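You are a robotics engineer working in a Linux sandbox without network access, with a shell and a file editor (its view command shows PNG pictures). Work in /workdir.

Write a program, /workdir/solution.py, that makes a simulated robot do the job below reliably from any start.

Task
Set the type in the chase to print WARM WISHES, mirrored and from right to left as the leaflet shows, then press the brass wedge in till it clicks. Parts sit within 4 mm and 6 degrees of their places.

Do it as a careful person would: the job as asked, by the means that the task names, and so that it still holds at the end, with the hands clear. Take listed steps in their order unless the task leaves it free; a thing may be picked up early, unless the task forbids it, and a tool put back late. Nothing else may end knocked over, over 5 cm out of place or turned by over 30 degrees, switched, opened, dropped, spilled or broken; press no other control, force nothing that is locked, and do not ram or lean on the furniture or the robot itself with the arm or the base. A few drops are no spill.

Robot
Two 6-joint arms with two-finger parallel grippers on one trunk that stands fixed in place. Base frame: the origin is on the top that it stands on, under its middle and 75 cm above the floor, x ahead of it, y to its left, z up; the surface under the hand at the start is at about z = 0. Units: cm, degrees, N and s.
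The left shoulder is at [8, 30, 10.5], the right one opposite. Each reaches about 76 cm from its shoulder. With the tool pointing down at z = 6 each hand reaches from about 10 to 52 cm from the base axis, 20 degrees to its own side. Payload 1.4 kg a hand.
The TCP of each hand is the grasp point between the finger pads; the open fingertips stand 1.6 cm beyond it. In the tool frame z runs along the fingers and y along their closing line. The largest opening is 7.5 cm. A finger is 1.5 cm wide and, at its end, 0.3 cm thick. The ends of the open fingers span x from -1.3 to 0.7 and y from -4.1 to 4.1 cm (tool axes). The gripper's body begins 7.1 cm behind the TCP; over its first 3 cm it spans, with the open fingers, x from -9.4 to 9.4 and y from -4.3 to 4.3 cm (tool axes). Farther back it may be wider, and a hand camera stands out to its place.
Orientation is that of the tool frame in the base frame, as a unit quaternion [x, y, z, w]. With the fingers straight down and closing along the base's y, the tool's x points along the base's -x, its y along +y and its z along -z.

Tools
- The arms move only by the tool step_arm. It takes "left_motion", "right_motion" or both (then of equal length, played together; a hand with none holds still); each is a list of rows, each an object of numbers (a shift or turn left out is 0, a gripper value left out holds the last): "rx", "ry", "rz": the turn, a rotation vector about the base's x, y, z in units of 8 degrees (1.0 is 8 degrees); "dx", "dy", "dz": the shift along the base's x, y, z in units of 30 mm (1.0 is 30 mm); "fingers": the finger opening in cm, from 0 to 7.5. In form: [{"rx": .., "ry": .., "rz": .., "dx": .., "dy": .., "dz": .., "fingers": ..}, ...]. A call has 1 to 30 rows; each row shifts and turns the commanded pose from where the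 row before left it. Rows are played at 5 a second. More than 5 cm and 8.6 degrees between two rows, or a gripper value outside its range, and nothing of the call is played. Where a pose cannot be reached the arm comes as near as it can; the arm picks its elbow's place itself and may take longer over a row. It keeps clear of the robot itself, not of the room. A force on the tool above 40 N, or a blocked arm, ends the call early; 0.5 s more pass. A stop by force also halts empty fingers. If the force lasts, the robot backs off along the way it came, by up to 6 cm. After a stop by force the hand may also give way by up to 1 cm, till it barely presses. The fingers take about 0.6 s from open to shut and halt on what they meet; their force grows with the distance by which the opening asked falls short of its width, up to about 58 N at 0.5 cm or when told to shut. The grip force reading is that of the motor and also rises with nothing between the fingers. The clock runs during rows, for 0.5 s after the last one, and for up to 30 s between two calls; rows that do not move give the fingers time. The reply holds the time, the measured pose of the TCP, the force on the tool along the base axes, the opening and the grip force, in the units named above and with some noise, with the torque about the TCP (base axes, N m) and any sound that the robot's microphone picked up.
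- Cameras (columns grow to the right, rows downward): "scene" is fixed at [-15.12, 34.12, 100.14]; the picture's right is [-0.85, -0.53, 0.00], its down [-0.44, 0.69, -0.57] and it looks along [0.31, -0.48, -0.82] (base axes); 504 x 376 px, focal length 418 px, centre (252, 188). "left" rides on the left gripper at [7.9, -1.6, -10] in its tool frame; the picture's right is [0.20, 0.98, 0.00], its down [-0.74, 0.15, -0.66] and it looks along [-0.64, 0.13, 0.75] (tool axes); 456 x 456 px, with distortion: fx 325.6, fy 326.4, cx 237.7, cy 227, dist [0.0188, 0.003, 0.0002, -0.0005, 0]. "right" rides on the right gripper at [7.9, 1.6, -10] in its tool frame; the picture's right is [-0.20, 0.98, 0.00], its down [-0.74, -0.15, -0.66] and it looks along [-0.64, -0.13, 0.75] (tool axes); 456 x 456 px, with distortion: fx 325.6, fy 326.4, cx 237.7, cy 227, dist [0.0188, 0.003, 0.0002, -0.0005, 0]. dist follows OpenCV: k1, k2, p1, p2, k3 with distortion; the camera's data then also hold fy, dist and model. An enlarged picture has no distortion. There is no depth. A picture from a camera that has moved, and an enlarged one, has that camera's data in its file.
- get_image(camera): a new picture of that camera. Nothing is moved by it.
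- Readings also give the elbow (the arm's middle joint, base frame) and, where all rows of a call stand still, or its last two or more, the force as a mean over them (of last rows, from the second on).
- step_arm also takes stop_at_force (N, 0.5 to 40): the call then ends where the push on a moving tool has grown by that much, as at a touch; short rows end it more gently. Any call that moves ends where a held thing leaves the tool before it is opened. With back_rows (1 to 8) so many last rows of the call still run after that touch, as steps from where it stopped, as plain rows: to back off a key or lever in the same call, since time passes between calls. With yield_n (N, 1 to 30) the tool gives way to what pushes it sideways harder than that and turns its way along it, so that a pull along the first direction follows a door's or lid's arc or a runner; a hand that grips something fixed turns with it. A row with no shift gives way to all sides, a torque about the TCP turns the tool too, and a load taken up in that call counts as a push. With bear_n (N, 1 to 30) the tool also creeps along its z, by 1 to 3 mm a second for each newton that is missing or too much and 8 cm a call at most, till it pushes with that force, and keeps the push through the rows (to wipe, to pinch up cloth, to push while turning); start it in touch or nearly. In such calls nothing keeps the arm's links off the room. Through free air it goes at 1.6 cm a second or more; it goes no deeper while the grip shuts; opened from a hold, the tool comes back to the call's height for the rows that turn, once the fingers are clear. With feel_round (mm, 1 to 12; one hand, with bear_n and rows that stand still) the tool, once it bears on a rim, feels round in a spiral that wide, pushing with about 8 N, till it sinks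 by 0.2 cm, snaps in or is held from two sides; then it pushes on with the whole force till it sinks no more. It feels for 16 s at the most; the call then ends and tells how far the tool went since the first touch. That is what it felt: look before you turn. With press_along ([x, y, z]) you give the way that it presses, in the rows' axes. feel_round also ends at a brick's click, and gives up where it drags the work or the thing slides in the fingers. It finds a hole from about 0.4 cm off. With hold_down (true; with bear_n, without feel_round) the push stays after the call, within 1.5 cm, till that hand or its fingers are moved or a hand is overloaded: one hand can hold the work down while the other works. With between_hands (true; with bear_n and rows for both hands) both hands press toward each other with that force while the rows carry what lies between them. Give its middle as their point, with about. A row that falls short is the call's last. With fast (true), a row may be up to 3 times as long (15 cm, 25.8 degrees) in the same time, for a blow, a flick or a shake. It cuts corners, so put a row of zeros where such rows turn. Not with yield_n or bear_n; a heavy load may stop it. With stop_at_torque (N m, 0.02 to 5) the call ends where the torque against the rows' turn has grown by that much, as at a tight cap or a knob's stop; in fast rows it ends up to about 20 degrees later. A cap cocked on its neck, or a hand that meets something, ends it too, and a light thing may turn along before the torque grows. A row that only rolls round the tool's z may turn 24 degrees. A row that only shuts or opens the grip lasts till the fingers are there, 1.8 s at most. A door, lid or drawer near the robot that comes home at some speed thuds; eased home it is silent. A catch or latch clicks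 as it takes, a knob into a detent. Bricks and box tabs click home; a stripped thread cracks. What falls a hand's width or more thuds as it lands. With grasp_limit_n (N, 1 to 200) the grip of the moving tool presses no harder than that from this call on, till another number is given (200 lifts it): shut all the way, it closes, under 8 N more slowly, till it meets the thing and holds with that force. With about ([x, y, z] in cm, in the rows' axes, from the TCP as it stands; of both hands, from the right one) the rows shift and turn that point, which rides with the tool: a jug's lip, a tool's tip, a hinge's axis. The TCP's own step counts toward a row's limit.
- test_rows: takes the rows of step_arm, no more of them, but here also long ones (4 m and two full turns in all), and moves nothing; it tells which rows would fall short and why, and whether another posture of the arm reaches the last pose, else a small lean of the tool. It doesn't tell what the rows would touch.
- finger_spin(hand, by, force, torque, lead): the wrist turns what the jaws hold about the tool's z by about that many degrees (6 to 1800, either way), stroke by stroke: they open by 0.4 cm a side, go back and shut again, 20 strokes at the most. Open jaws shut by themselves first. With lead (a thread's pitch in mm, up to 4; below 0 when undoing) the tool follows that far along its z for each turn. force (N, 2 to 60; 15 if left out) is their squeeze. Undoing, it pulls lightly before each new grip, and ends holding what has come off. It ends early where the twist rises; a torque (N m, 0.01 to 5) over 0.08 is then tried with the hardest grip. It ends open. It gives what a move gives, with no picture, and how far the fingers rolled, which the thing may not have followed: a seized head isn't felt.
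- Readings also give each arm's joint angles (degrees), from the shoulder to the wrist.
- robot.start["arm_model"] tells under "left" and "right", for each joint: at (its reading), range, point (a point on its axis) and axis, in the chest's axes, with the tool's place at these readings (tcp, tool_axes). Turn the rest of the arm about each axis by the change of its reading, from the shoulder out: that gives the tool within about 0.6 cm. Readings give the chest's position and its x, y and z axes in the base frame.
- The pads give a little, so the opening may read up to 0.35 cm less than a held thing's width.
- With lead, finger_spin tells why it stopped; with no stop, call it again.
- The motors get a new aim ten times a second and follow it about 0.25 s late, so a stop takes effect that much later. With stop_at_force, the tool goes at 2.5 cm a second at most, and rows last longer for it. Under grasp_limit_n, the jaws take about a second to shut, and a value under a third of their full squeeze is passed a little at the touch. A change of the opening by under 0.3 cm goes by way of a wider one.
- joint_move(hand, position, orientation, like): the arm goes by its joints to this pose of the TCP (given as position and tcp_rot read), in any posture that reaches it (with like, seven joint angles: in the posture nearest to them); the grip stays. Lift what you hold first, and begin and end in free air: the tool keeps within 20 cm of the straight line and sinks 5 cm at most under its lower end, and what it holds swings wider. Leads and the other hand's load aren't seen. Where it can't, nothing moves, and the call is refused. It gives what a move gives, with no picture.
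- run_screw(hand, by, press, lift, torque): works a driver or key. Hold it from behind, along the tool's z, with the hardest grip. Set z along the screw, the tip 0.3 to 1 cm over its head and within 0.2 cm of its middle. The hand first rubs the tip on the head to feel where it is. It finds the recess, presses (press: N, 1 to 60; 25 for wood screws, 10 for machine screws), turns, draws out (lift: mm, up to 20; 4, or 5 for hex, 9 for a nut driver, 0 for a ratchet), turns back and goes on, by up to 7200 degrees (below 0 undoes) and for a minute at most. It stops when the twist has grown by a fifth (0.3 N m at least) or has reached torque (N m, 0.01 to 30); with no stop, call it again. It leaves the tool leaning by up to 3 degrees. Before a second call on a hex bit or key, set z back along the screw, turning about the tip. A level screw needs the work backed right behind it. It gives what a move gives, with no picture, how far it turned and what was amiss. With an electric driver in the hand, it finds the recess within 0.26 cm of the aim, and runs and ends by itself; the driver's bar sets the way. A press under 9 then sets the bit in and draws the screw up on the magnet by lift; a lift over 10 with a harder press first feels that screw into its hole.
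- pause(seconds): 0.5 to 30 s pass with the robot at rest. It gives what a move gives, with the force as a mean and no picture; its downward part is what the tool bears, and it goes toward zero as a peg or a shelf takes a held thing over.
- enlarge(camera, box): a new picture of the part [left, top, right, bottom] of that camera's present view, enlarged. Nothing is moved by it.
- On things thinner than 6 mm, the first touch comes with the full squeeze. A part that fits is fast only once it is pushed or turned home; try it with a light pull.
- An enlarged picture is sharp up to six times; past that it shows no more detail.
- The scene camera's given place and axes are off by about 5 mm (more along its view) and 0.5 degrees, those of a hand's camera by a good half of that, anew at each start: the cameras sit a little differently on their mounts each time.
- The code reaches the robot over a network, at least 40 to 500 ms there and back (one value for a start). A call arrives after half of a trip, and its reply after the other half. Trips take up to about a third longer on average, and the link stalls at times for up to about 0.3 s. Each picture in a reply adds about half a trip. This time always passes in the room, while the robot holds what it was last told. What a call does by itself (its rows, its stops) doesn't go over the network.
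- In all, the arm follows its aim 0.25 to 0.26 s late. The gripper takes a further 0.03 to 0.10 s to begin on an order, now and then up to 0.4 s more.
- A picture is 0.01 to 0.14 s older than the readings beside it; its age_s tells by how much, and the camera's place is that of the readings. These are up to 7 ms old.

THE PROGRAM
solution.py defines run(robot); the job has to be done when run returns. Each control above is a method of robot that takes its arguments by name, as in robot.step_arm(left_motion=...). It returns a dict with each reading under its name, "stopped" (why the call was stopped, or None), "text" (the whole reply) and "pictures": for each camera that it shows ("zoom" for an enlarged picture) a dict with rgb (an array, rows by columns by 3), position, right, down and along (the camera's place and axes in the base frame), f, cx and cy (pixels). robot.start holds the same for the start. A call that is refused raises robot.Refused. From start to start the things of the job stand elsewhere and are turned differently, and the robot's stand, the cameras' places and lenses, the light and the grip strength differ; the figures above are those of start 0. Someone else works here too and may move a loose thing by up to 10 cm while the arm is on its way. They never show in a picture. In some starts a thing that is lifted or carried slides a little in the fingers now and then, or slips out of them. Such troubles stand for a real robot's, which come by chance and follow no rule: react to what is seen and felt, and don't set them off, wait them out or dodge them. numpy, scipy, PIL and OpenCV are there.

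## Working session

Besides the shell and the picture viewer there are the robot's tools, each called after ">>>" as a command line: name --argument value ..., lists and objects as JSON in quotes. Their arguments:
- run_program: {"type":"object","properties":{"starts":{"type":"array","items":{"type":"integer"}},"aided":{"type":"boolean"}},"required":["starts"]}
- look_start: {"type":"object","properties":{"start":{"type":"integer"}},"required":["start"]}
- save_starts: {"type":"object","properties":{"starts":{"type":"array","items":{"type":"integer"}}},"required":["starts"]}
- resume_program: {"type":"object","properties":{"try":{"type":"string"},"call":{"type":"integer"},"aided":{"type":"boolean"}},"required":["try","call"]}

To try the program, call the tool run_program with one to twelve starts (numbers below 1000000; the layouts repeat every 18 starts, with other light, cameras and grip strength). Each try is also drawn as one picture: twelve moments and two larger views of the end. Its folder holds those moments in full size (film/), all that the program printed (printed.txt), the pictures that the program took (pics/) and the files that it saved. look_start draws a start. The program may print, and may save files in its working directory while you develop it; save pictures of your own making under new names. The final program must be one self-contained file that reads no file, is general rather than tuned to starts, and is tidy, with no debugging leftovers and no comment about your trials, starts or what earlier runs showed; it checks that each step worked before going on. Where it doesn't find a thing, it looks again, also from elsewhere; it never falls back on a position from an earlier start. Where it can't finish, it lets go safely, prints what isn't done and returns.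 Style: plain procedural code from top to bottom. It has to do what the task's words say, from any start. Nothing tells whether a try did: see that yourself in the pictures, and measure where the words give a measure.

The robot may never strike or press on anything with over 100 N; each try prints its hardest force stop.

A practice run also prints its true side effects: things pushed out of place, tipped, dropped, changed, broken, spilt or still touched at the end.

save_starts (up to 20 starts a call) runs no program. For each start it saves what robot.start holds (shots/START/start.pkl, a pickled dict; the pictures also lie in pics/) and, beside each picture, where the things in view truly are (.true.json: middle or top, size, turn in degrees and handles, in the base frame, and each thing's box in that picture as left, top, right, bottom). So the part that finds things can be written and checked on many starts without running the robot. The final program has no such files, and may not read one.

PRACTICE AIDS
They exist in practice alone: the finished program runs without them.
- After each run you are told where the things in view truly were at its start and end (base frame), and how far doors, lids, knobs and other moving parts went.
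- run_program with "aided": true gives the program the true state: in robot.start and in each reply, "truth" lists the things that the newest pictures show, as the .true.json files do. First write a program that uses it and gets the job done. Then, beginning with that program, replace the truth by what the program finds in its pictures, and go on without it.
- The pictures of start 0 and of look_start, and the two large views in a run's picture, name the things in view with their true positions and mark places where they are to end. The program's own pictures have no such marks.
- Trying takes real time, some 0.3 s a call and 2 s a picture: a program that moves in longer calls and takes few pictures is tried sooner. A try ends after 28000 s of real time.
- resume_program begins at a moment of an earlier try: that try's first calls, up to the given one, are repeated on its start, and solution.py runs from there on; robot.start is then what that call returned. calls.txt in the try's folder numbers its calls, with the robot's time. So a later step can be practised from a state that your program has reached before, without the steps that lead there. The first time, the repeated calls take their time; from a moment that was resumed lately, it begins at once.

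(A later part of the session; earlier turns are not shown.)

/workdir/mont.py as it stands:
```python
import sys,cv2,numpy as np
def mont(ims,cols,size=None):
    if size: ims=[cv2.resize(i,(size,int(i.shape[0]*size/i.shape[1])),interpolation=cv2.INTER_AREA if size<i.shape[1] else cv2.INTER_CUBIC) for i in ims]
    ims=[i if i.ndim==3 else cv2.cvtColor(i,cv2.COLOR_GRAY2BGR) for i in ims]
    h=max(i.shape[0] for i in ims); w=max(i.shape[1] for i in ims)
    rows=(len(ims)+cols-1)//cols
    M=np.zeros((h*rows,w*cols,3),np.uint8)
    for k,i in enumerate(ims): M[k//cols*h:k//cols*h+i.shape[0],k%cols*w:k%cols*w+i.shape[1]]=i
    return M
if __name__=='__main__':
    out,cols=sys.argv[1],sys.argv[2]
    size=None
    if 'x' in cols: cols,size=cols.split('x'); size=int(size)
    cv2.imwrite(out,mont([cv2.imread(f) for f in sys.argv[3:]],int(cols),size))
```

```bash
cd /workdir && cat src/f_plan.py
```

```text
# ---------------------------------------------------------------- choosing grips and places

FACES = np.array([np.eye(4), spin(Y, 90), spin(Y, -90), spin(X, 90), spin(X, -90), spin(X, 180)])
TURNS_TO_GO = (0, 1, 1, 1, 1, 2)
LEANS = (0, 14, -12, 26, -24, 36, -31, 43)
HOVER, SPREAD = 6.0, 1.7


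def face_of(pose):
    """Which of the six ways to lie is nearest to a pose; 0 is upright."""
    return int(np.argmax(FACES[:, 2, :3] @ pose[2, :3]))


def levelled(kind, pose):
    """A thing's pose without the small tilt and depth that are only errors of sight."""
    up = pose[:3, :3] @ FACES[face_of(pose), 2, :3]
    if up[2] < np.cos(np.radians(9)):
        return pose
    turn = offset(np.r_[0, 0, 0, np.degrees(np.cross(up, Z))]) @ pose
    flat = resting(kind, turn, middle_of(kind, pose))
    return raised(flat, max(0.0, (middle_of(kind, pose) - middle_of(kind, flat))[2]))


def grips_on(kind, face):
    """The ways to grip a thing that lies on a face.

    A grip for the line closes across the block's depth, stays above the rails and off the block before it.
    """
    grips = []
    for quarter, lean in product(range(4), LEANS):
        stand = resting(kind, spin(Z, 90 * quarter) @ FACES[face], np.zeros(3))
        long, thick, high = np.abs(stand[:3, :3]) @ np.minimum(SHAPES[kind]["size"], WEDGE_TOP if kind == WEDGE else [9, 9, BODY])
        tool = spin(Y, 180 - lean)
        finger = carry(tool, FINGER_EDGE)[:, ::2]
        tip = high - 0.85 if face == 0 else max(0.3, high / 2 - 0.5)
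        place = np.array([0, tip - finger[:, 1].min()])
        pad = cv2.intersectConvexConvex(np.float32(finger + place), np.float32(ring(9, high, 0)[:, :2]))[1][:, 0]
        place[0] = -(pad[:, 0].mean() if face == 0 else finger[1:4:2, 0].mean())
        for_line = face == 0 and quarter % 2 == 0
        if for_line and kind != WEDGE:
            place[0] -= stand[0, 0] * max(0, ((pad[:, 0] + place[0]) * stand[0, 0]).max() - long / 2 + 0.1)
        area = cv2.intersectConvexConvex(np.float32(finger + place), np.float32(ring(long / 2, high, 0)[:, :2]))[0]
        if area > 0.4:
            tool = shift(place[0], 0, place[1]) @ tool
            flipped = face_of(spin(Y, 90 * np.sign(lean)) @ stand) if abs(lean) > 30 else face
            grips.append({"kind": kind, "in_hand": inverse(tool) @ stand, "width": thick, "lean": lean, "face": face,
                          "flipped": flipped if TURNS_TO_GO[flipped] < TURNS_TO_GO[face] else None,
                          "for_line": for_line, "loose": False, "cost": abs(lean) / 20 + 4 * max(0, 1 - area)})
    return grips


def obstacles(job, point, but=None):
    """The boxes of all that lies near a point."""
    things = [(thing["kind"], thing["pose"]) for thing in job["things"] if thing is not but and (thing["sure"] or thing["scale"] > 15)]
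    things = [(kind, levelled(kind, pose)) for kind, pose in things if apart(pose[:3, 3], point).min() < 18]
    return [box for kind, pose in things + [(CHASE, job["chase"]["pose"])] for box in boxes_of(kind, pose)]


def reach_cost(job, hand, tools, width, boxes, lift=0.0):
    """How awkward it is to bring the hand down to each of these poses; infinite where it cannot be done."""
    arm, cost = job[hand], np.full(len(tools), np.inf)
    gaps = table_gap(job, hand, raised(tools, lift), width, boxes)
    good = np.flatnonzero((gaps > 0.02) & (carry(tools, FINGER_EDGE)[..., 2].min(1) > 0.15)
                          & (apart(tools[:, :3, 3], arm["points"][0]) < 68))
    cost[good] = 2 * np.clip(0.6 - gaps[good], 0, 1)
    for height in (0, HOVER):
        if len(good):
            joints, spare = joints_for(arm, raised(tools[good], height))
            room = room_gap(job, hand, joints, width, other_arm=False)
            cost[good] += np.clip(14 - spare, 0, 14) / 6 + np.clip(3 - room, 0, 3) ** 2 / 4 + 3 * np.clip(1.2 - room, 0, 1)
            cost[good[(spare < 3) | (room < 0.2)]] = np.inf
            good = good[np.isfinite(cost[good])]
    for shunned_hand, tool in job["shunned"]:
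        alike = (np.abs(tools[:, :3, 3] - tool[:3, 3]).max(1) < 2) & (np.abs(tools - tool)[:, :3, :3].max((1, 2)) < 0.15)
        cost[alike] += 10 * (shunned_hand == hand)
    return cost


def line_end(job):
    """Where the line would end if it were tight."""
    return CHANNEL[0] - sum(WIDTH[kind] for kind, _ in job["line"])


def slots_for(job, kind):
    """Where the next part goes, in the chase's frame; the wedge may go either way round."""
    slot = shift(line_end(job) - WIDTH[kind] / 2 - EASE[len(job["line"])], 0, FLOOR)
    return [slot, slot @ spin(Z, 180)] if kind == WEDGE else [slot]


def entry_of(kind, slot):
    """Where a part goes down between the rails: clear of the part before it and of the far end."""
    behind = slot[0, 3] - WIDTH[kind] / 2 + CHANNEL[0]
    return slot if kind == WEDGE else shift(-min(1.2, behind / 2)) @ slot


def line_grips(job, kind):
    """The grips with which a part can be set into its slot, each with its hand, its slot and its cost."""
    grips = []
    for hand, slot in product(HANDS, slots_for(job, kind)):
        options = [grip for grip in grips_on(kind, 0) if grip["for_line"]]
        poses = job["chase"]["pose"] @ entry_of(kind, slot)
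        tools = np.array([poses @ inverse(grip["in_hand"]) for grip in options])
        costs = reach_cost(job, hand, tools, DEPTH + 0.8, obstacles(job, poses[:3, 3]), 0.35)
        grips += [{**grip, "hand": hand, "slot": slot, "cost": grip["cost"] + cost}
                  for grip, cost in zip(options, costs) if cost < np.inf]
    if kind in "I*":
        grips += [{**grip, "in_hand": grip["in_hand"] @ spin(Z, 180), "slot": grip["slot"] @ spin(Z, 180)} for grip in grips]
    return grips


def any_grips(kind, face):
    return [{**grip, "hand": hand} for hand in HANDS for grip in grips_on(kind, face)]


def loose_grips(job, kind, pose, boxes):
    """The best few grips from above that are not square to a thing, for one that lies askew or close to a wall."""
    yaw, lean, roll, higher = np.array(list(product(range(0, 360, 12), LEANS, (0, 18, -18, 30, -30), (-0.6, -0.1, 0.4)))).T
    tools, size = spin(Z, yaw) @ spin(Y, 180 - lean) @ spin(X, roll), SHAPES[kind]["size"]
    across, slope = np.abs(tools[:, :3, 1] @ pose[:3, :3]), np.abs(tools[:, 2, 1])
    widths = np.ceil(across @ size * 2) / 2 - 0.9
    finger, middle = carry(tools, FINGER_EDGE), middle_of(kind, pose)
    tips = np.maximum(middle[2] + higher, 0.3 + slope * (widths + SPREAD) / 2)
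    tools[:, :3, 3] = (middle - finger[:, 1:4:2].mean(1)) * (X + Y) + (tips - finger[..., 2].min(1))[:, None] * Z
    overlap = middle[2] + np.abs(pose[2, :3]) @ size / 2 - tips - slope * size[across.argmax(1)] / 2
    own = 5 + np.degrees(np.arccos(across.max(1).clip(0, 1))) / 6 + np.abs(lean) / 20 + 3 * np.clip(1.5 - overlap, 0, 2)
    grips = []
    for hand, width in product(HANDS, np.unique(widths)):
        alike = np.flatnonzero((widths == width) & (overlap > 0.45))
        costs = own[alike] + reach_cost(job, hand, tools[alike], width + SPREAD, boxes)
        grips += [(cost, {"kind": kind, "hand": hand, "in_hand": inverse(tools[index]) @ pose, "width": width,
                          "lean": lean[index], "roll": roll[index], "flipped": None, "loose": True, "cost": own[index]})
                  for cost, index in zip(costs, alike) if cost < np.inf]
    return [grip for _, grip in sorted(grips, key=lambda item: item[0])[:8]]


def grip_costs(job, grips, poses, boxes):
    """For each grip and each pose of the thing, the cost of holding it so."""
    return np.array([grip["cost"] + reach_cost(job, grip["hand"], poses @ inverse(grip["in_hand"]), grip["width"] + SPREAD, boxes)
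                     for grip in grips]).reshape(len(grips), len(poses))


def free_spots(job, near):
    """Points on bare wood with room around them, the ones nearest to a point first."""
    bare = cv2.distanceTransform(job["wood"].astype(np.uint8), cv2.DIST_L2, 5) * PITCH
    free = (bare > 2.5) & (job["room"] > 8) & ~over_chase(job, CELLS, 4.5)
    for thing in job["things"]:
        free &= apart(CELLS, place_of(thing)) > 6.5
    reach = [apart(CELLS, job[hand]["points"][0]) for hand in HANDS]
    cost = apart(CELLS, near) + 2 * np.abs(np.minimum(*reach) - 31) + np.clip(np.maximum(*reach) - 45, 0, 12)
    cost[~free] = np.inf
    spots = []
    while len(spots) < 12 and cost.min() < np.inf:
        spots.append(CELLS[np.unravel_index(cost.argmin(), cost.shape)])
        cost[apart(CELLS, spots[-1]) < 5] = np.inf
    return np.array(spots)


def plan_move(job, thing):
    """The next move for a thing as (grip, pose to put it down in), or None. The pose is None for the line.

    A thing that cannot go into the line at once is put where it lies better, and turned toward upright.
    """
    kind = thing["kind"]
    pose, place = levelled(kind, thing["pose"]), place_of(thing)
    face, boxes = face_of(pose), obstacles(job, place, thing)
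    to_line = line_grips(job, kind)
    if face == 0 and to_line:
        costs = grip_costs(job, to_line, pose[None], boxes)[:, 0]
        if costs.min() < 9:
            return to_line[costs.argmin()], None
    grips = any_grips(kind, face)
    costs = grip_costs(job, grips, pose[None], boxes)[:, 0]
    if costs.min() > 9:
        grips += loose_grips(job, kind, pose, boxes)
        costs = grip_costs(job, grips, pose[None], boxes)[:, 0]
    spots = free_spots(job, (place + job["chase"]["pose"][:3, 3]) / 2)
    if not len(spots):
        return None
    spots = np.repeat(spots, 12, axis=0)
    turns, boxes = spin(Z, np.arange(len(spots)) * 30.0), obstacles(job, spots, thing)
    onward, best = {}, (np.inf, None)
    for rank, index in enumerate(np.argsort(costs)[:np.isfinite(costs).sum()]):
        grip = grips[index]
        ends = [(face, 0)] * (rank < 8) + [(grip["flipped"], short) for short in (0, 7, 13, 19) if grip["flipped"] is not None]
        for end, short in ends:
            if end not in onward:
                useful = to_line if end == 0 else [item for item in any_grips(kind, end) if item["flipped"] is not None]
                later = grip_costs(job, useful, resting(kind, turns @ FACES[end], spots), boxes)
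                onward[end] = 25 * TURNS_TO_GO[end] + later.min(0, initial=15)
            lag = spin(grip["in_hand"][1, :3], -short * np.sign(grip["lean"]))
            puts = resting(kind, turns @ (pose if grip["loose"] else FACES[end] @ lag), spots)
            total = (costs[index] + short / 3 + onward[end] + np.arange(len(spots)) / 150
                     + grip_costs(job, [grip], puts, boxes)[0])
            if total.min() < best[0]:
                best = total.min(), (grip, puts[total.argmin()])
    return best[1]
```

```bash
cd /workdir && cat src/e_know.py; cat sm.sh; cat off.py
```

```text
# ---------------------------------------------------------------- what is known of the table

def new_job(robot):
    """All that the program knows. The line holds the kinds and poses, in the chase's frame, of the blocks set."""
    job = {"robot": robot, "now": robot.start, "wood tones": {}, "sightings": [], "things": [], "chase": None,
           "shunned": [], "lost at": None, "heading": None, "heard": []}
    job.update({name: np.zeros(CORE.shape, bool) for name in ("table", "wood", "searched")})
    job.update({name: np.zeros(CORE.shape) for name in ("views", "votes")})
    job.update({hand: arm_from(robot.start, hand) for hand in HANDS})
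    set_line(job, [])
    measure_room(job)
    return job


def place_of(thing):
    return middle_of(thing["kind"], thing["pose"])


def apart(first, second):
    return np.linalg.norm((first - second)[..., :2], axis=-1)


def forget(job, thing):
    job["things"] = [other for other in job["things"] if other is not thing]


def over_chase(job, points, margin=0.0):
    if job["chase"] is None:
        return np.zeros(np.shape(points)[:-1], bool)
    return (np.abs(carry(inverse(job["chase"]["pose"]), points)[..., :2]) < np.add(PLATE, margin)).all(-1)


def measure_room(job):
    """Whatever large area has not been seen to be table counts as a wall."""
    unseen = ~(job["table"] | CORE | over_chase(job, CELLS, 1.5))
    tall = cv2.morphologyEx(unseen.astype(np.uint8), cv2.MORPH_OPEN, np.ones((int(8 / PITCH) + 1,) * 2))
    job["room"] = PITCH * (cv2.distanceTransform(1 - tall, cv2.DIST_L2, 5) - cv2.distanceTransform(tall, cv2.DIST_L2, 5))


def is_calibrated(job, camera):
    return camera == "scene" or any(seen["camera"] == camera for seen in job["sightings"])


def chart(job, view):
    """Enter in the map the wood and the trays that a picture shows, short of their far borders. Near and steep sights count most."""
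    slant, doubt = (64, 1.6) if view["camera"] == "scene" else (70, 0.4)
    sight = table_in_sight(view, slant=slant) & table_in_sight(view, CELLS + doubt * Z, 80)
    wood, tray = (sample(view, layer, CELLS) > 0.6 for layer in ("wood", "tray"))
    beyond = sum(sample(view, layer, CELLS + doubt * Z) for layer in ("wood", "tray")) > 0.6
    table = cv2.morphologyEx(((wood | tray) & beyond & sight).astype(np.uint8), cv2.MORPH_OPEN, np.ones((3, 3)))
    labels = cv2.connectedComponents(table)[1]
    joined = np.isin(labels, labels[(job["room"] > 0) & (table > 0)])
    weight = eye_of(view)[2] ** 2 / np.linalg.norm(CELLS - eye_of(view), axis=-1) ** 4
    job["views"] += weight * sight
    job["votes"] += weight * joined
    job["table"] = job["votes"] > 0.4 * job["views"]
    job["wood"] |= joined & wood
    measure_room(job)


def record(job, found, before=None):
    """Turn a fit into a thing. Near sights of upright things are kept to learn the arms' errors from."""
    view = found["view"]
    thing = {key: found[key] for key in ("kind", "pose", "score")}
    thing.update({key: view[key] for key in ("camera", "joints", "read")})
    thing.update(local=inverse(view["pose"]) @ found["pose"], scale=scale_at(view, found["pose"][:3, 3]),
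                 sure=found["sure"] if "sure" in found else is_sure(found), before=before, looks=0)
    if view["camera"] != "scene" and thing["sure"] and tilt(thing["pose"]) < 12 and (
            found["sight"] > 0.45 if thing["kind"] == CHASE else thing["scale"] > 15):
        job["sightings"].append(thing)
    return thing


def sighted_poses(job, things):
    cameras = np.array([thing["read"] for thing in things])
    for hand in HANDS:
        own = [index for index, thing in enumerate(things) if thing["camera"] == hand]
        if own:
            joints = np.array([things[index]["joints"] for index in own])
            cameras[own] = placed_camera(job, {"camera": hand, "read": cameras[own], "joints": joints})
    return cameras @ np.array([thing["local"] for thing in things])


def calibrate(job, hand):
    """Find the errors of the joint readings with which things stand level on the table and stay where they were."""
    arm, seen = job[hand], [thing for thing in job["sightings"] if thing["camera"] == hand][-60:]
    if not seen:
        return
    earlier = [thing["before"] or thing for thing in seen]
    cm, degrees = np.array([(0.15 + 4 / thing["scale"], 0.6 if thing["kind"] == CHASE else 0.5 + 30 / thing["scale"])
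                            for thing in seen]).T
    earlier_cm = np.array([1.5 if thing["camera"] == "scene" else 0.15 + 4 / thing["scale"] for thing in earlier])

    def misses(slack):
        arm["slack"] = slack
        poses, before = sighted_poses(job, seen), sighted_poses(job, earlier)
        turned = np.degrees(np.cross(before[:, :3, 0], poses[:, :3, 0])[:, 2])
        return np.r_[slack / [1.2, 1.5, 1.5, 2, 2, 3], (poses[:, 2, 3] - 0.1) / (cm + 0.1), turned / (degrees + 0.5),
                     (np.degrees(poses[:, :2, 2]).T / degrees).ravel(),
                     ((poses - before)[:, :3, 3].T / np.hypot(cm, earlier_cm)).ravel()]

    arm["slack"] = least_squares(misses, arm["slack"], loss="soft_l1", max_nfev=12).x
    for thing in job["things"] + [job["chase"]]:
        if thing and thing["camera"] == hand:
            thing["pose"] = sighted_poses(job, [thing])[0]


def calibrate_lens(job, hand):
    """Find where the camera sits on the hand, from the open fingertips in its picture."""
    view = look(job, hand)
    view.update(pose=job[hand]["given_lens"], clear=np.ones_like(view["clear"]))
    found = fit(view, FINGERS, np.eye(4), np.full(6, 0.3), np.eye(4))
    if found and found["body"] > 0.72:
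        job[hand]["lens"] = inverse(found["pose"]) @ job[hand]["given_lens"]
        return True
    return False


def set_line(job, line):
    job["line"] = line
    SHAPES[CHASE] = filled_chase(line)


def sight_chase(job, view, reach, load=()):
    """Find the chase again, within reach of where it was. Returns whether it is there."""
    old = job["chase"]["pose"]
    starts, spread = [old], np.repeat([min(reach, 0.45), min(2.5 * reach, 1.3)], 3)
    if reach > 0.5:
        turns = old @ spin(Z, np.arange(-3 * reach, 3.1 * reach, 1.5))
        starts += [pose for _, _, pose in guesses(view, {CHASE: turns}, carry(old, 1.3 * Z), reach, 0.25)[:3]]
    others = [(pose, low - 0.15, high + 0.25) for pose, low, high in load]
    nearest = shift(np.clip(carry(inverse(old), tool_in(job, view)[:3, 3])[0], -10, 10), 0, FLOOR)
    fits = filter(None, [fit(view, CHASE, pose, spread, pose @ nearest, others, 0.07) for pose in starts])
    found = max(fits, key=lambda item: item["score"] - 1.5 * apart(item["pose"][:3, 3], old[:3, 3]), default=None)
    say("   chase", reach, f2(found), found and difference(inverse(old) @ found["pose"], np.eye(4)))
    if found is None or found["body"] < 0.52 or found["sight"] < 0.12:
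        return False
    job["chase"] = record(job, {**found, "sure": True}, job["chase"])
    return True


def in_line(job, points, margin):
    """Which points are at the blocks already set, or at the brass inlay."""
    if job["chase"] is None:
        return np.zeros(np.shape(points)[:-1], bool)
    local = carry(inverse(job["chase"]["pose"]), points)
    end = min([pose[0, 3] - WIDTH[kind] / 2 for kind, pose in job["line"]], default=np.inf)
    along = (local[..., 0] > end) | (local[..., 0] < INLAY + 0.5)
    return along & (np.abs(local[..., 1]) < CHANNEL[1] + margin) & over_chase(job, points)


def inherit(job, found):
    """Take a fit for the known thing of its kind that is nearest, if it has not been moved."""
    twins = [thing for thing in job["things"] if thing["kind"] == found["kind"] and thing["sure"]]
    known = min(twins, key=lambda thing: apart(place_of(thing), place_of(found)), default=None)
    if known is None or apart(place_of(known), place_of(found)) > 3.5:
        return None
    turned = Rotation.from_matrix((inverse(known["pose"]) @ found["pose"])[:3, :3]).as_rotvec(degrees=True)
    if found["kind"] in (*"I*ONSH", WEDGE) and abs(turned[2]) > 160:
        if found["kind"] in "SH" and known["scale"] < 25:
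            return None
        found["pose"] = found["pose"] @ spin(Z, 180)
    return known if np.linalg.norm(difference(known["pose"], found["pose"])[3:]) < 15 else None


def notice(job, view):
    """Bring the map and the things up to date with a picture."""
    read_colours(job, view)
    if is_calibrated(job, view["camera"]):
        chart(job, view)
    if job["chase"] and job["chase"]["sure"]:
        if (table_in_sight(view, slant=50) & over_chase(job, CELLS)).sum() * PITCH ** 2 > 110 and view["camera"] != "scene":
            sight_chase(job, view, 3)
    else:
        spots = ([job["chase"]["pose"][:3, 3]] if job["chase"] else []) + grey_spots(view)
        for found in filter(None, (find_chase(view, spot, 9, job["heading"]) for spot in spots)):
            job["chase"] = record(job, found)
            break
    scales = view["f"] / np.linalg.norm(CELLS - eye_of(view), axis=-1)
    sight = table_in_sight(view, CELLS + 1.5 * Z, 62) & (scales > 6)
    where = sight & (job["room"] > -6) & (CELLS[..., 0] > -8) & ~in_line(job, CELLS, 0.6)
    tan, fresh = view["tan"].copy(), []
    for _ in range(20):
        spot = next_spot(view, tan, where)
        if spot is None:
            break
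        found = recognise(view, spot)
        if found and (is_sure(found) or found["body"] > 0.66 and found["tan"] > 0.6):
            tan[silhouette(view, found["kind"], found["pose"], 0.4)] = 0
            if not in_line(job, place_of(found), 0.2) and all(apart(place_of(found), place_of(new)) > 1 for new in fresh):
                fresh.append(record(job, found, inherit(job, found)))
        cv2.circle(tan, project(view, spot).astype(int).tolist(), int(1.3 * scale_at(view, spot)), 0, -1)
    plain = cv2.erode((sight & table_in_sight(view, slant=55)).astype(np.uint8), np.ones((int(4 / PITCH) + 1,) * 2)) > 0
    job["searched"] |= plain
    any_tan = cv2.GaussianBlur(sample(view, "tan", CELLS + 1.5 * Z), (0, 0), 1.2 / PITCH) > 0.1
    for old in list(job["things"]):
        place = place_of(old)
        near = [new for new in fresh if new["before"] is old or apart(place_of(new), place) < 1.6
                or new["kind"] == old["kind"] and apart(place_of(new), place) < 3.5]
        coarser = (view["camera"] == "scene" != old["camera"] and old["sure"]
                   and any(new["kind"] == old["kind"] and apart(place_of(new), place) < 2.5 for new in near))
        if not coarser and (any(new["sure"] or not old["sure"] for new in near) or on_map(plain & ~any_tan, place)):
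            forget(job, old)
            for new in near:
                new["looks"] = old["looks"]
        else:
            fresh = [new for new in fresh if not any(new is other for other in near)]
    job["things"] = [thing for thing in job["things"] + fresh if not in_line(job, place_of(thing), 0.2)]


def survey(job):
    """Go over the table with the scene camera."""
    whole = look(job, "scene")
    notice(job, whole)
    for x, y in product((12, 42), (-20, -52, 12, 40)):
        point = np.array([x, y, 0.0])
        if (table_in_sight(whole) & (apart(CELLS, point) < 15) & (job["room"] > 0)).sum() > 150:
            notice(job, look(job, "scene", point, 38))


def glance(job, hand, point, span):
    """Look at a point from where the hand is."""
    known = is_calibrated(job, hand)
    view = look(job, hand, point, span)
    notice(job, view)
    calibrate(job, hand)
    if is_calibrated(job, hand) and not known:
        chart(job, {**view, "pose": placed_camera(job, view)})


def inspect(job, point, hands=HANDS, distance=20.0, span=16.0, **wishes):
    """Look at a point with a hand's camera. Returns that hand, or None."""
    hand = aim(job, hands, point, distance, **wishes)
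    if hand:
        glance(job, hand, point, span)
    return hand


def oversee(job, point, span):
    """Look at a point with the scene camera, with the arms out of its way. Returns whether it is in that picture."""
    lens = job["robot"].start["pictures"]["scene"]
    pixel = project({"pose": camera_of(lens), "f": lens["f"], "centre": (lens["cx"], lens["cy"])}, point)
    if (pixel < 8).any() or (pixel > np.array(lens["rgb"].shape[1::-1]) - 8).any():
        return False
    for hand in HANDS:
        step_aside(job, hand, np.linspace(point, (point + lens["position"]) / 2, 16), np.zeros(16))
    notice(job, look(job, "scene", point, span))
    return True


def search(job, near, radius=200.0, from_above=True):
    """Look at one more part of the table that has not been searched, near a point. Returns whether there was one."""
    reach = np.minimum(*(apart(CELLS, job[hand]["points"][0]) for hand in HANDS))
    left = ~job["searched"] & (reach > 6) & (reach < 62) & (CELLS[..., 0] > -3) & (job["room"] > -5)
    left &= (apart(CELLS, near) < radius) & (apart(CELLS, np.zeros(3)) > 7)
    worth = cv2.GaussianBlur((left * np.where(job["room"] > 0, 1, 0.4)).astype(np.float32), (0, 0), 3 / PITCH)
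    worth *= left * (worth > 0.12) / (1 + apart(CELLS, near) / 15)
    if worth.max() <= 0:
        return False
    point = CELLS[np.unravel_index(worth.argmax(), worth.shape)]
    say("   search", point)
    if not (from_above and oversee(job, point, 34) and on_map(job["searched"], point)):
        inspect(job, point, distance=27, span=60, slant=22)
    job["searched"] |= apart(CELLS, point) < 4
    return True


def lose(job, point):
    """Note that a part has got away near a point, so that the table around it is searched again."""
    job["searched"] &= apart(CELLS, point) > 15
    job["lost at"] = point * (X + Y)


def examine(job, thing):
    """Look at a thing from near: from above, and then from its sides in turn. One that is not there is forgotten."""
    place, turn = place_of(thing), thing["looks"] % 5
    level = thing["pose"][:3, np.abs(thing["pose"][2, :3]).argmin()]
    toward = spin(Z, np.degrees(np.arctan2(level[1], level[0])) % 90 + 90 * turn)[:3, 0]
    thing["looks"] += 1
    near = inspect(job, place, **({"slant": 45, "toward": toward} if turn and not thing["sure"] else {}))
    if not near:
        oversee(job, place, 20)
    elif thing["sure"] and on_map(job["room"], place) < 12:
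        view = look(job, near)
        read_colours(job, view)
        chart(job, view)
    if any(other is thing for other in job["things"]) and (near and not thing["sure"] or thing["looks"] > 2):
        forget(job, thing)
    if thing["sure"] and not any(other["kind"] == thing["kind"] and apart(place_of(other), place) < 4 for other in job["things"]):
        lose(job, place)


def take_for_hidden(job, thing, kind):
    """Try whether a block that shows no glyph from any side is of this kind, lying on its face."""
    place = place_of(thing)
    thing["looks"] += 1
    hand = aim(job, HANDS, place, 20, slant=30)
    if hand:
        view = look(job, hand, place, 12)
        read_colours(job, view)
        found, best = identify(view, place, [kind], UPRIGHT @ spin(X, 180)), recognise(view, place)
        say("   hidden", f2(found, ("sight", "body", "score", "tan")), f2(best))
        if found and best and not is_sure(best) and found["body"] > 0.66 and found["score"] > best["score"] - 1.5:
            forget(job, thing)
            job["things"].append({**record(job, found), "sure": True})


def locate(job, kind):
    """A thing of this kind, seen from near if that can be done. The table is searched three times for it."""
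    rounds = 0
    for _ in range(150):
        alike = [place_of(thing) for thing in job["things"] if thing["kind"] == kind]
        near = job["lost at"] if job["lost at"] is not None else (alike + [job["chase"]["pose"][:3, 3]])[0]
        on_table = [thing for thing in job["things"] if thing["sure"] or on_map(job["room"], place_of(thing)) > 0]
        sure = [thing for thing in on_table if thing["sure"] and thing["kind"] == kind and thing["looks"] < 7]
        unsure = sorted((thing for thing in on_table if not thing["sure"] and thing["looks"] < 6), key=lambda thing: (
            thing["looks"] > 0, thing["kind"] != kind, apart(place_of(thing), near) / 10 - thing["score"]))
        likely = [thing for thing in unsure if thing["looks"] == 0 or thing["scale"] > 15 and thing["score"] > 2.5 and thing["looks"] < 5]
        if sure:
            thing = min(sure, key=lambda item: item["looks"] / 3 - min(item["score"], 6))
            if thing["scale"] > 15 and (thing["camera"] != "scene" or thing["looks"]) or thing["looks"] > 1:
                return thing
            say("   examine", kind, place_of(thing), thing["score"], thing["scale"])
            examine(job, thing)
        elif likely:
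            say("   examine unsure", likely[0]["kind"], place_of(likely[0]), likely[0]["score"], likely[0]["looks"])
            examine(job, likely[0])
        elif any(thing["looks"] == 5 and thing["scale"] > 15 for thing in unsure) and job["lost at"] is not None:
            take_for_hidden(job, next(thing for thing in unsure if thing["looks"] == 5 and thing["scale"] > 15), kind)
        elif search(job, near, from_above=rounds != 1):
            continue
        elif unsure:
            say("   examine unsure", unsure[0]["kind"], place_of(unsure[0]), unsure[0]["score"], unsure[0]["looks"])
            take_for_hidden(job, unsure[0], kind) if unsure[0]["looks"] == 5 else examine(job, unsure[0])
        elif rounds < 2:
            rounds += 1
            job["searched"][:] = False
            job["things"] = [{**thing, "looks": 0} for thing in on_table if thing["sure"]]
        else:
            break
    raise Stuck(f"no part {kind} is to be found")


def locate_chase(job, hands=HANDS):
    """Find the chase, and see from above which end is which."""
    for attempt in range(16):
        if job["chase"] is None:
            if not search(job, np.array([28.0, 0, 0]) if job["lost at"] is None else job["lost at"]):
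                job["searched"][:] = False
            continue
        old = job["chase"]
        old["sure"] = False
        side = {"slant": 25, "toward": (old["pose"] @ spin(Z, 90 * attempt))[:3, 0]} if attempt else {}
        inspect(job, old["pose"][:3, 3], hands, distance=30, span=45, **side)
        if job["chase"]["sure"]:
            job["heading"] = heading(job["chase"]["pose"])
            return
        if job["chase"] is old and attempt % 3 == 2:
            lose(job, old["pose"][:3, 3])
            job["chase"] = None
        hands = HANDS
    raise Stuck("the chase is not to be found")


for d in runs/$1*; do echo "${d#runs/}:"; grep -E "=====|MISSED|TRUE|failed|#|Stuck:|Error|no |SLIP|PRESS|unsure|search|hidden|LINE" $d/out.txt | awk '/TRUE/{l=$0;next} /=====/{printf "%s%s%s%s ", $2,substr($4,1,1),$5,($0~/True/?"":">put"); next} /search/{printf "s";next} /unsure/{printf "u"; next} /MISSED/{printf "MISS ";next} /no plan/{printf "NOPLAN ";next} /the other arm/{printf "o";next} /robot.s body/{printf "b";next} /hover failed/{printf "HOVER ";next} /pick failed/{printf "PICK ";next} /set failed/{printf "SET ";next} /heard: snap/&&/#/{printf "SNAP ";next} {gsub(/ +/," "); printf "{%s} ", substr($0,1,110)}END{print ""; gsub(/,y0|,t0|,2\.0|,-?0\.[01]/,"",l); print l}' | cut -c1-900; done
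import pickle,glob,time,sys,os
for _f in sorted(glob.glob('/workdir/src/[a-z]_*.py')): exec(compile(open(_f).read(),_f,'exec'))
from mont import mont
np.set_printoptions(precision=2, suppress=True, linewidth=200)
def load(run):
    d=pickle.load(open((glob.glob(f'/workdir/runs/{run}/log.pkl')+glob.glob(f'/workdir/runs/{run}*/log.pkl'))[0],'rb'))
    for l in d['log']:
        for p in (l.get('out',{}).get('pictures') or {}).values():
            if p['rgb'].ndim<3: p['rgb']=cv2.imdecode(p['rgb'],1)
    return d
def kind_of(name):
    if name.startswith('letter'): return name.split()[1].upper()
    return {'snowflake block':'*','brass wedge':WEDGE,'type chase':CHASE}.get(name)
class Fake:
    def __init__(s,start): s.start=start
def job_of(start):
    if 'new_job' in globals(): return new_job(Fake(start))
    job={'robot':Fake(start),'now':start}
    for h in HANDS: job[h]=arm_from(start,h)
    return job
def view_in(job,l):
    job['now']=l['read']; p=list(l['out']['pictures'].values())[0]
    v=view_of(job,l['args']['camera'],p); v['rgb']=p['rgb']; v['n']=l['n']; v['truth']=l['out'].get('truth'); return v
def views(run):
    d=load(run); job=job_of(d['start'])
    return job,[view_in(job,l) for l in d['log'] if l['out'].get('pictures')]
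RUNS=['009_start%d'%s for s in (20,33,22,23,25,31,35,28)]
def show(ims,cols,size=None): cv2.imwrite('/workdir/pics/a.png',mont([i[...,::-1] if i.ndim==3 else i for i in ims],cols,size))

def draw(im,view,kind,pose,col,k=1,others=()):
    P,H,seen=(x[0] for x in edges_seen(kind,pose[None],eye_of(view)))
    for o,lo,hi in others: seen&=~hidden(carry(inverse(o),P),carry(inverse(o),eye_of(view)),[(lo,hi)])
    seen&=sample(view,'clear',P[None])[0]>.99
    for p,h in zip(P[seen],H[seen]):
        a,b=(((project(view,p+s*h*.45)+.5)*k-.5)*16 for s in(1,-1)); cv2.line(im,a.astype(int).tolist(),b.astype(int).tolist(),col,1,cv2.LINE_AA,4)
def bright(rgb,k=1):
    im=(255*(rgb/255.)**.6).astype(np.uint8); return cv2.resize(im,None,fx=k,fy=k,interpolation=cv2.INTER_CUBIC)
```

```bash
cd /workdir && cat src/d_find.py
```

```text
# ---------------------------------------------------------------- shapes

def ring(half_x, half_y, z, x=0.0):
    return np.array([(x - half_x, -half_y, z), (x + half_x, -half_y, z), (x + half_x, half_y, z), (x - half_x, half_y, z)])


def glyph_loops(kind):
    """A glyph's outlines, each run through with the ink on its left."""
    loops = [np.array(text.split(), float).reshape(-1, 2) / 100 for text in GLYPHS.get(kind, "").split("/") if text]
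    if kind == "*":
        loops = [np.vstack([loops[0] @ spin(Z, turn)[:2, :2].T for turn in range(0, 360, 60)])]
    return [loop if (cv2.contourArea(np.float32(loop), True) > 0) == (index == 0) else loop[::-1]
            for index, loop in enumerate(loops)]


def shape_of(kind):
    """A thing's edges, cut into short pieces, and the boxes that fill it."""
    if kind == CHASE:
        rings = [ring(*PLATE, FLOOR), ring(0.3, 0.8, RAIL_TOP, INLAY)]
        rings += [ring(*half, z) for half, z in product((RAILS, CHANNEL), (FLOOR, RAIL_TOP))]
        boxes = [((-PLATE[0], -PLATE[1], 0), (*PLATE, FLOOR))]
        for side in (1, -1):
            boxes.append(np.sort([(-RAILS[0], side * CHANNEL[1], 0), (RAILS[0], side * RAILS[1], RAIL_TOP)], axis=0))
            boxes.append(np.sort([(side * CHANNEL[0], -RAILS[1], 0), (side * RAILS[0], RAILS[1], RAIL_TOP)], axis=0))
        edges, size = [], np.array([2 * PLATE[0], 2 * PLATE[1], RAIL_TOP])
    elif kind == FINGERS:
        lines = [(FINGER_EDGE + WIDE_OPEN / 2 * Y) * [1, side, 1] for side in (1, -1)]
        edges, rings, boxes, size = [(a, b, 0) for line in lines for a, b in zip(line, line[1:])], [], [], np.zeros(3)
    else:
        width = WIDTH[kind]
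        levels = WEDGE_RINGS if kind == WEDGE else ((width, DEPTH, 0), (width, DEPTH, BODY))
        rings = [ring(wide / 2, deep / 2, z) for wide, deep, z in levels]
        edges = [(a, b, 0) for low, high in zip(rings, rings[1:]) for a, b in zip(low, high)]
        boxes = [(np.maximum(low[0], high[0] * (X + Y)), np.minimum(high[2], low[2] + 9 * Z)) for low, high in zip(rings, rings[1:])]
        rings, size = [rings[0], rings[-1]], np.array([width, DEPTH, WEDGE_TOP if kind == WEDGE else FACE])
    glyph = [np.column_stack([loop, np.full(len(loop), BODY)]) for loop in glyph_loops(kind)]
    for inked, loops in enumerate((rings, glyph)):
        edges += [(a, b, inked) for loop in loops for a, b in zip(loop, np.roll(loop, -1, axis=0))]
    pieces = []
    for a, b, inked in edges:
        count = max(1, round(np.linalg.norm((b - a) * [0.45 if kind == CHASE else 1, 1, 1]) / 0.3))
        pieces += [(a + (b - a) * (index + 0.5) / count, (b - a) / count / 2, inked) for index in range(count)]
    points, halves, inked = (np.array(column) for column in zip(*pieces))
    return {"points": points, "halves": halves, "inked": inked > 0, "boxes": np.array(boxes, float), "size": size,
            "middle": size * Z / 2}


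SHAPES = {kind: shape_of(kind) for kind in (*WIDTH, CHASE, FINGERS)}


def filled_chase(line):
    """The chase's shape with the blocks of a line in it. The last two lend it their edges."""
    shape = shape_of(CHASE)
    for index, (kind, slot) in enumerate(line):
        part = SHAPES[kind]
        added = {"boxes": np.sort(carry(slot, part["boxes"]), axis=1)}
        if index >= len(line) - 2:
            added.update(points=carry(slot, part["points"]), halves=part["halves"] @ slot[:3, :3].T, inked=part["inked"])
        shape.update({key: np.concatenate([shape[key], values]) for key, values in added.items()})
    return shape


def middle_of(kind, pose):
    return carry(pose, SHAPES[kind]["middle"])


def boxes_of(kind, pose):
    return [(pose, low, high) for low, high in SHAPES[kind]["boxes"]]


def resting(kind, turns, place, ground=0.0):
    """Poses with these turns whose middle is over place and whose lowest corner is on the ground."""
    shape, poses = SHAPES[kind], np.array(turns)
    height = ground + np.abs(poses[..., 2, :3]) @ shape["size"] / 2
    poses[..., :3, 3] = place * (X + Y) + height[..., None] * Z - poses[..., :3, :3] @ shape["middle"]
    return poses


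def hidden(points, eye, boxes):
    """Which points have one of the boxes between themselves and the eye; all in the boxes' own frame."""
    ray = eye - points + 1e-9
    covered = np.zeros(ray.shape[:-1], bool)
    for low, high in boxes:
        first, second = (low + 0.02 - points) / ray, (high - 0.02 - points) / ray
        enter, leave = np.minimum(first, second).max(-1), np.maximum(first, second).min(-1)
        covered = covered | (enter < leave) & (leave > 0) & (enter < 1)
    return covered


def edges_seen(kind, poses, eye):
    """Where the pieces of a thing's edges appear to the eye, and which of them it can see, for several poses."""
    shape = SHAPES[kind]
    eyes = carry(inverse(poses), eye[None])
    outward = unit(np.cross(shape["halves"], Z))
    behind = shape["inked"] & (((eyes - shape["points"]) * (outward * (FACE - BODY) + DRAFT * Z)).sum(-1) < 0)
    points = shape["points"] + behind[..., None] * ((FACE - BODY) * Z - DRAFT * outward)
    facing = unit(eyes - shape["middle"])[..., 2] > 0.3
    seen = ~hidden(points, eyes, shape["boxes"]) & (facing | ~shape["inked"])
    return carry(poses, points), shape["halves"] @ np.swapaxes(poses[:, :3, :3], 1, 2), seen


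# ---------------------------------------------------------------- matching shapes to a picture

def contrast(change, inked, faint=0.04):
    """How much a change of tone across an edge looks like one: ink must be darker, other edges may go either way."""
    strength = np.where(inked, np.maximum(change[..., 0], 0) / 2, np.linalg.norm(change * [1, 1.3, 3], axis=-1))
    return strength ** 2 / (strength ** 2 + faint ** 2)


def edge_peaks(view, pixels, along, inked, reach, faint):
    """Look across each piece of edge: the offsets in pixels of the changes of tone there, and their contrasts."""
    across, steps = unit(along[:, ::-1] * [-1, 1]), np.arange(-reach - 1, reach + 2)
    grid = (pixels[:, None, None] + steps[:, None, None] * across[:, None, None]
            + np.linspace(-0.7, 0.7, 5)[:, None] * along[:, None, None]).astype(np.float32).reshape(len(pixels), -1, 2)
    tone = cv2.remap(view["tone"], grid, None, cv2.INTER_LINEAR).reshape(len(pixels), -1, 5, 3).mean(2)
    clear = cv2.remap(view["clear"], grid, None, cv2.INTER_LINEAR).reshape(len(pixels), -1, 5).min(2) > 0.99
    change = tone[:, 2:] - tone[:, :-2]
    strength = np.where(inked[:, None], np.maximum(change[..., 0], 0), np.linalg.norm(change * [1, 1.3, 3], axis=-1))
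    before, here, after = strength[:, :-2], strength[:, 1:-1], strength[:, 2:]
    weights = contrast(change[:, 1:-1], inked[:, None], faint) * ((here > before) & (here >= after) & clear[:, 4:] & clear[:, :-4])
    offsets = steps[2:-2] + np.clip((before - after) / (2 * (before - 2 * here + after) - 1e-9), -0.5, 0.5)
    best = np.argsort(-weights, axis=1)[:, :min(14, reach)]
    return np.take_along_axis(offsets, best, 1), np.take_along_axis(weights, best, 1)


def fit(view, kind, pose, spread, pivot, others=(), faint=0.04):
    """Bring a thing's edges onto those in the picture, starting from a pose that is known within spread.

    spread holds cm along and degrees about the axes of the pose pivot; others are boxes that may hide the thing.
    Returns the pose with the shares of edges that are in sight and that match, or None.
    """
    shape, chance = SHAPES[kind], np.random.default_rng(0)
    local, state = inverse(pivot) @ pose, np.zeros(6)

    def posed(values):
        return pivot @ offset(values * spread) @ local

    narrow, fine = 1.0, max(1.0, 0.022 * scale_at(view, pivot[:3, 3]))
    for _ in range(5):
        points, halves, seen = (item[0] for item in edges_seen(kind, posed(state)[None], eye_of(view)))
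        facing = seen.sum()
        seen &= sample(view, "clear", points[None])[0] > 0.99
        for other, low, high in others:
            seen &= ~hidden(carry(inverse(other), points), carry(inverse(other), eye_of(view)), [(low, high)])
        if seen.sum() < 12:
            return None
        points, inked = points[seen], shape["inked"][seen]
        pixels = project(view, points)
        along = project(view, points + halves[seen]) - pixels
        moved = [project(view, carry(posed(state + step) @ inverse(posed(state)), points)) for step in 0.01 * np.eye(6)]
        lever = ((np.array(moved) - pixels) * unit(along[:, ::-1] * [-1, 1])).sum(-1).T / 0.01
        doubt = narrow * np.median(np.linalg.norm(lever, axis=1))
        reach = int(np.clip(2.5 * doubt, 4 * fine, 110))
        offsets, weights = edge_peaks(view, pixels, along, inked, reach, faint)
        coarse, trials = max(1.3 * fine, doubt / 6), np.zeros((1, 6))
        if doubt > 2 * fine:
            table = (weights[:, None] * np.exp(
                -0.5 * ((np.arange(-reach, reach + 1)[:, None] - offsets[:, None]) / coarse) ** 2)).max(2)
            table[:, [0, -1]] = 0
            trials = np.vstack([trials, chance.normal(size=(int(min(5000, 150 * doubt)), 6)) * narrow])
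            columns = np.clip(np.rint(trials @ lever.T).astype(int) + reach, 0, 2 * reach)
            votes = table[np.arange(len(table)), columns].sum(1) - 0.5 * ((trials + state) ** 2).sum(1)
            trials = trials[np.argsort(-votes)[:int(min(40, 2 * doubt))]]
        for width in np.geomspace(1.3 * coarse, fine, 9):
            misses = offsets - (trials @ lever.T)[..., None]
            matches = weights * np.exp(-0.5 * (misses / width) ** 2)
            nearest = matches.argmax(2)[..., None]
            matches, misses = (np.take_along_axis(item, nearest, 2)[..., 0] for item in (matches, misses))
            normal = (matches[:, None] * lever.T) @ lever / width ** 2 + 2 * np.eye(6)
            pull = (matches * misses) @ lever / width ** 2 - 2 * (trials + state)
            trials = trials + np.linalg.solve(normal, pull[..., None])[..., 0]
        best = np.argmax(matches.sum(1) - 0.7 * ((trials + state) ** 2).sum(1))
        state, matches, narrow = state + trials[best], matches[best], narrow / 3.5
        if doubt < 2 * fine and np.abs(lever @ trials[best]).max() < 2 * fine:
            break
    length = 2 * np.linalg.norm(halves[seen], axis=1)
    body, ink = (matches[part] @ length[part] / (length[part].sum() + 0.3) for part in (~inked, inked))
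    return {"kind": kind, "pose": posed(state), "sight": seen.sum() / facing, "body": body, "ink": ink,
            "inked": inked.sum() / max(1, shape["inked"].sum()), "score": (matches - 0.5) @ length, "view": view}


def guesses(view, poses_of, point, reach, pitch):
    """Slide the edges of posed things over the table around a point. Returns (votes, kind, pose), best first.

    poses_of holds poses at the point for each kind; reach is how far they slide in steps of pitch.
    """
    slide = int(reach / pitch)
    half = slide + int((14 if CHASE in poses_of else 4.5) / pitch)
    steps = (np.arange(3 * (2 * half + 1)) - 3 * half - 1) * pitch / 3
    plane = point + steps[:, None, None] * X + steps[:, None] * Y
    tone, clear = (cv2.resize(sample(view, layer, plane), (2 * half + 1,) * 2, interpolation=cv2.INTER_AREA)
                   for layer in ("tone", "clear"))
    slopes = np.stack(np.gradient(cv2.GaussianBlur(tone, (0, 0), 0.6), axis=(0, 1))) * 1.3
    clear, near = cv2.erode(clear, np.ones((5, 5))) > 0.99, cv2.getStructuringElement(cv2.MORPH_CROSS, (3, 3))
    layers = []
    for inked, angle in product((False, True), np.radians(np.arange(16) * 22.5)):
        across, beside = (np.cos(turn) * slopes[0] + np.sin(turn) * slopes[1] for turn in (angle, angle + np.pi / 2))
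        strength = np.linalg.norm(across, axis=-1)
        aligned = (strength ** 2 / (strength ** 2 + (beside ** 2).sum(-1) + 1e-9)) ** 3
        match = (contrast(across, inked) * aligned * clear).astype(np.float32)
        layers.append(np.where(clear, 50 * (match + cv2.dilate(match, near)) - 40, -8).astype(np.int8))
    windows = np.lib.stride_tricks.sliding_window_view(np.array(layers), (2 * slide + 1,) * 2, axis=(1, 2))

    def on_plane(points):
        ray = points - eye_of(view)
        return (eye_of(view) + ray * (point[2] - eye_of(view)[2]) / ray[..., 2:] - point)[..., :2] / pitch

    found = []
    for kind, poses in poses_of.items():
        shape = SHAPES[kind]
        points, halves, seen = edges_seen(kind, poses, eye_of(view))
        cells = on_plane(points)
        along = on_plane(points + halves) - cells
        layer = np.rint(np.arctan2(-along[..., 0], along[..., 1]) * 8 / np.pi).astype(int) % 16 + 16 * shape["inked"]
        cells = np.clip(np.rint(cells).astype(int) + half - slide, 0, 2 * (half - slide))
        length = 0.02 * np.linalg.norm(shape["halves"], axis=1).mean()
        for pose, shown, index, cell in zip(poses, seen, layer, cells):
            votes = windows[index[shown], cell[shown, 0], cell[shown, 1]].sum(0, dtype=np.int16)
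            best = np.array(np.unravel_index(votes.argmax(), votes.shape))
            found.append((votes.max() * length, kind, shift(*(best - slide) * pitch) @ pose))
    return sorted(found, key=lambda guess: -guess[0])


# ---------------------------------------------------------------- finding things

UPRIGHT = spin(Z, np.arange(0, 360, 10))
TIPPED = np.vstack([UPRIGHT @ spin(axis, angle) for axis, angle in ((Y, 90), (Y, -90), (X, 90), (X, -90), (X, 180))])


def table_in_sight(view, cells=CELLS, slant=60):
    return (sample(view, "clear", cells) > 0.99) & (unit(eye_of(view) - cells)[..., 2] > np.cos(np.radians(slant)))


def read_colours(job, view):
    """Add layers for wood, trays, tan blocks, brass and grey, judged against the wood that this camera has seen."""
    tones = sample(view, "tone", CELLS)[table_in_sight(view) & (CELLS[..., 0] > -5)]
    tones = tones[(tones[:, 1] > 0.33) & (np.abs(tones[:, 2] + 0.04) < 0.07)]
    known = job["wood tones"].setdefault(view["camera"], [(0.64, -0.035)])
    if len(tones) > 300:
        known += [(np.percentile(tones[:, 1], 60), np.median(tones[:, 2]))] * 2
    warm, yellow = np.moveaxis(cv2.GaussianBlur(view["tone"], (0, 0), 1.0)[..., 1:] - np.median(known, axis=0), -1, 0)
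    for name, mask in (("wood", (warm > -0.24) & (np.abs(yellow) < 0.04)),
                       ("tray", (warm > -0.3) & (yellow < -0.15) | (warm < -0.55) & (yellow > 0.15)),
                       ("tan", (warm > -0.3) & (yellow > 0.04)),
                       ("brass", (warm > 0.17) & (yellow > 0.08)),
                       ("grey", (warm < -0.3) & (np.abs(yellow) < 0.15))):
        view[name] = mask * view["clear"]


def silhouette(view, kind, pose, grow=0.0):
    """A mask of the pixels that a thing covers."""
    shape, mask = SHAPES[kind], np.zeros(view["clear"].shape, np.uint8)
    corners = shape["middle"] + (shape["size"] / 2 + grow) * list(product((1, -1), repeat=3))
    return cv2.fillConvexPoly(mask, cv2.convexHull(np.rint(project(view, carry(pose, corners))).astype(np.int32)), 1) > 0


def likeness(view, kind, pose):
    """How well the dark and the light of a block's face go with its glyph, from -1 to 1."""
    steps = np.arange(-1.2, 1.21, 0.06)
    ink = np.zeros((len(steps),) * 2, np.uint8)
    loops = [np.rint((loop + 1.2) / 0.06 * 8).astype(np.int32) for loop in glyph_loops(kind)]
    cv2.fillPoly(ink, loops, 1, shift=3)
    face = carry(pose, steps[:, None, None] * Y + steps[:, None] * X + (BODY + FACE) / 2 * Z)
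    shown = (sample(view, "clear", face) > 0.99) & (np.abs(steps) < WIDTH[kind] / 2 - 0.08)
    if shown.sum() < 100 or np.ptp(ink[shown]) == 0:
        return 0.0
    return -np.corrcoef(ink[shown], sample(view, "tone", face)[shown, 0])[0, 1]


def judge(found):
    """Add to a fit how much of it has the thing's colour and how like its glyph it is."""
    view, kind, pose = found["view"], found["kind"], found["pose"]
    inside = silhouette(view, kind, pose, -0.15) & (view["clear"] > 0)
    found["brass"], found["tan"] = (view[layer][inside].sum() / (inside.sum() + 1) for layer in ("brass", "tan"))
    found["like"] = likeness(view, kind, pose) if kind in GLYPHS and found["inked"] > 0.3 else 0.0
    return found


def along_ray(view, point):
    ray = unit(point - eye_of(view))
    side = unit(np.cross(ray, view["pose"][:3, 1]))
    return frame(np.column_stack([side, np.cross(ray, side), ray]), point)


def refit(view, kind, pose, cm=0.15, depth=1.0, degrees=4.0, others=()):
    """Fit a thing that is known within cm across the line of sight and within depth along it."""
    pivot = along_ray(view, middle_of(kind, pose))
    found = fit(view, kind, pose, np.array([cm, cm, depth, degrees, degrees, degrees]), pivot, others)
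    return found and judge(found)


def identify(view, point, kinds, turns):
    """The best fit among these kinds and turns for what lies near a point."""
    tried, fits = [], []
    for _, kind, pose in guesses(view, {kind: resting(kind, turns, point, 0.15) for kind in kinds}, point, 1.7, 0.12):
        misses = [np.abs(difference(pose, before)) for same, before in tried if same == kind]
        if all(miss[:3].max() > 0.4 or miss[3:].max() > 25 for miss in misses):
            tried.append((kind, pose))
            fits.append(refit(view, kind, pose))
        if len(tried) == 5:
            break
    return max(filter(None, fits), key=lambda found: found["score"], default=None)


def is_sure(found):
    """Whether a fit shows enough of a block's glyph, or of the wedge's brass, to name it."""
    if found is None or found["sight"] < 0.7 or found["body"] < 0.6:
        return False
    if found["kind"] == WEDGE:
        return found["brass"] > 0.55 and found["body"] > 0.68
    return found["like"] > 0.65 and found["ink"] > 0.55 and found["score"] > 4


def recognise(view, point):
    """The best fit for what lies near a point, upright or not."""
    found = identify(view, point, WIDTH, UPRIGHT)
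    if is_sure(found) and found["kind"] != WEDGE:
        return found
    if found and found["brass"] > 0.4:
        fits = [found, identify(view, point, [WEDGE], UPRIGHT), identify(view, point, [WEDGE], TIPPED)]
    else:
        fits = [found, identify(view, point, [*sorted(set(LINE)), WEDGE], TIPPED)]
    return max(filter(None, fits), key=lambda item: item["score"], default=None)


def next_spot(view, tan, where):
    """The point at block height, among these cells, that has most tan around it, or None."""
    share = cv2.GaussianBlur(sample({**view, "tan": tan}, "tan", CELLS + 1.5 * Z), (0, 0), 0.9 / PITCH) * where
    cell = np.unravel_index(share.argmax(), share.shape)
    return CELLS[cell] + 1.5 * Z if share[cell] > 0.2 else None


def inlay_sign(view, pose):
    """How much warmer than the rails beside it the end bar is where the brass inlay should be."""
    spots = carry(pose, [[(INLAY, y, RAIL_TOP) for y in (-0.5, 0, 0.5, -1.8, 1.8)]])
    warm = sample(view, "tone", spots)[0, :, 1]
    return np.median(warm[:3]) - warm[3:].max() if sample(view, "clear", spots).min() > 0.99 else 0.0


def find_chase(view, point, reach, known=None):
    """The chase within reach of a point, or None.

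    It is sure if its heading was known before, or if the inlay shows which end is which.
    """
    turns = np.arange(0, 180, 2.5) if known is None else known + np.arange(-45, 46, 2.5)
    best = guesses(view, {CHASE: resting(CHASE, spin(Z, turns), point)}, point * (X + Y) + 1.3 * Z, reach, 0.25)[:2]
    fits = [refit(view, CHASE, pose, 0.5, 1.0, 2.5) for _, _, pose in best]
    found = max(filter(None, fits), key=lambda item: item["score"], default=None)
    if found is None or found["body"] < (0.68 if known is None else 0.62) or found["score"] < 25:
        return None
    signs = [inlay_sign(view, found["pose"] @ spin(Z, turn)) for turn in (0, 180)] if known is None else [1, 0]
    found["pose"] = found["pose"] @ spin(Z, 180 * np.argmax(signs))
    found["sure"] = max(signs) - max(0, min(signs)) > 0.25
    return found


def grey_spots(view):
    """The middles of the few grey patches on the table that are nearest to the chase in size."""
    sight = table_in_sight(view, slant=66) & (CELLS[..., 0] > -5)
    grey, seen = sample(view, "grey", CELLS) * sight, sight.astype(np.float32)
    around = cv2.GaussianBlur(grey, (0, 0), 9 / PITCH) / (cv2.GaussianBlur(seen, (0, 0), 9 / PITCH) + 0.01)
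    stand_out = cv2.GaussianBlur(grey, (0, 0), 4 / PITCH) - around
    spots = []
    while stand_out.max() > 0.13 and len(spots) < 3:
        spots.append(CELLS[np.unravel_index(stand_out.argmax(), CORE.shape)])
        stand_out[np.linalg.norm(CELLS - spots[-1], axis=-1) < 10] = 0
    return spots
```

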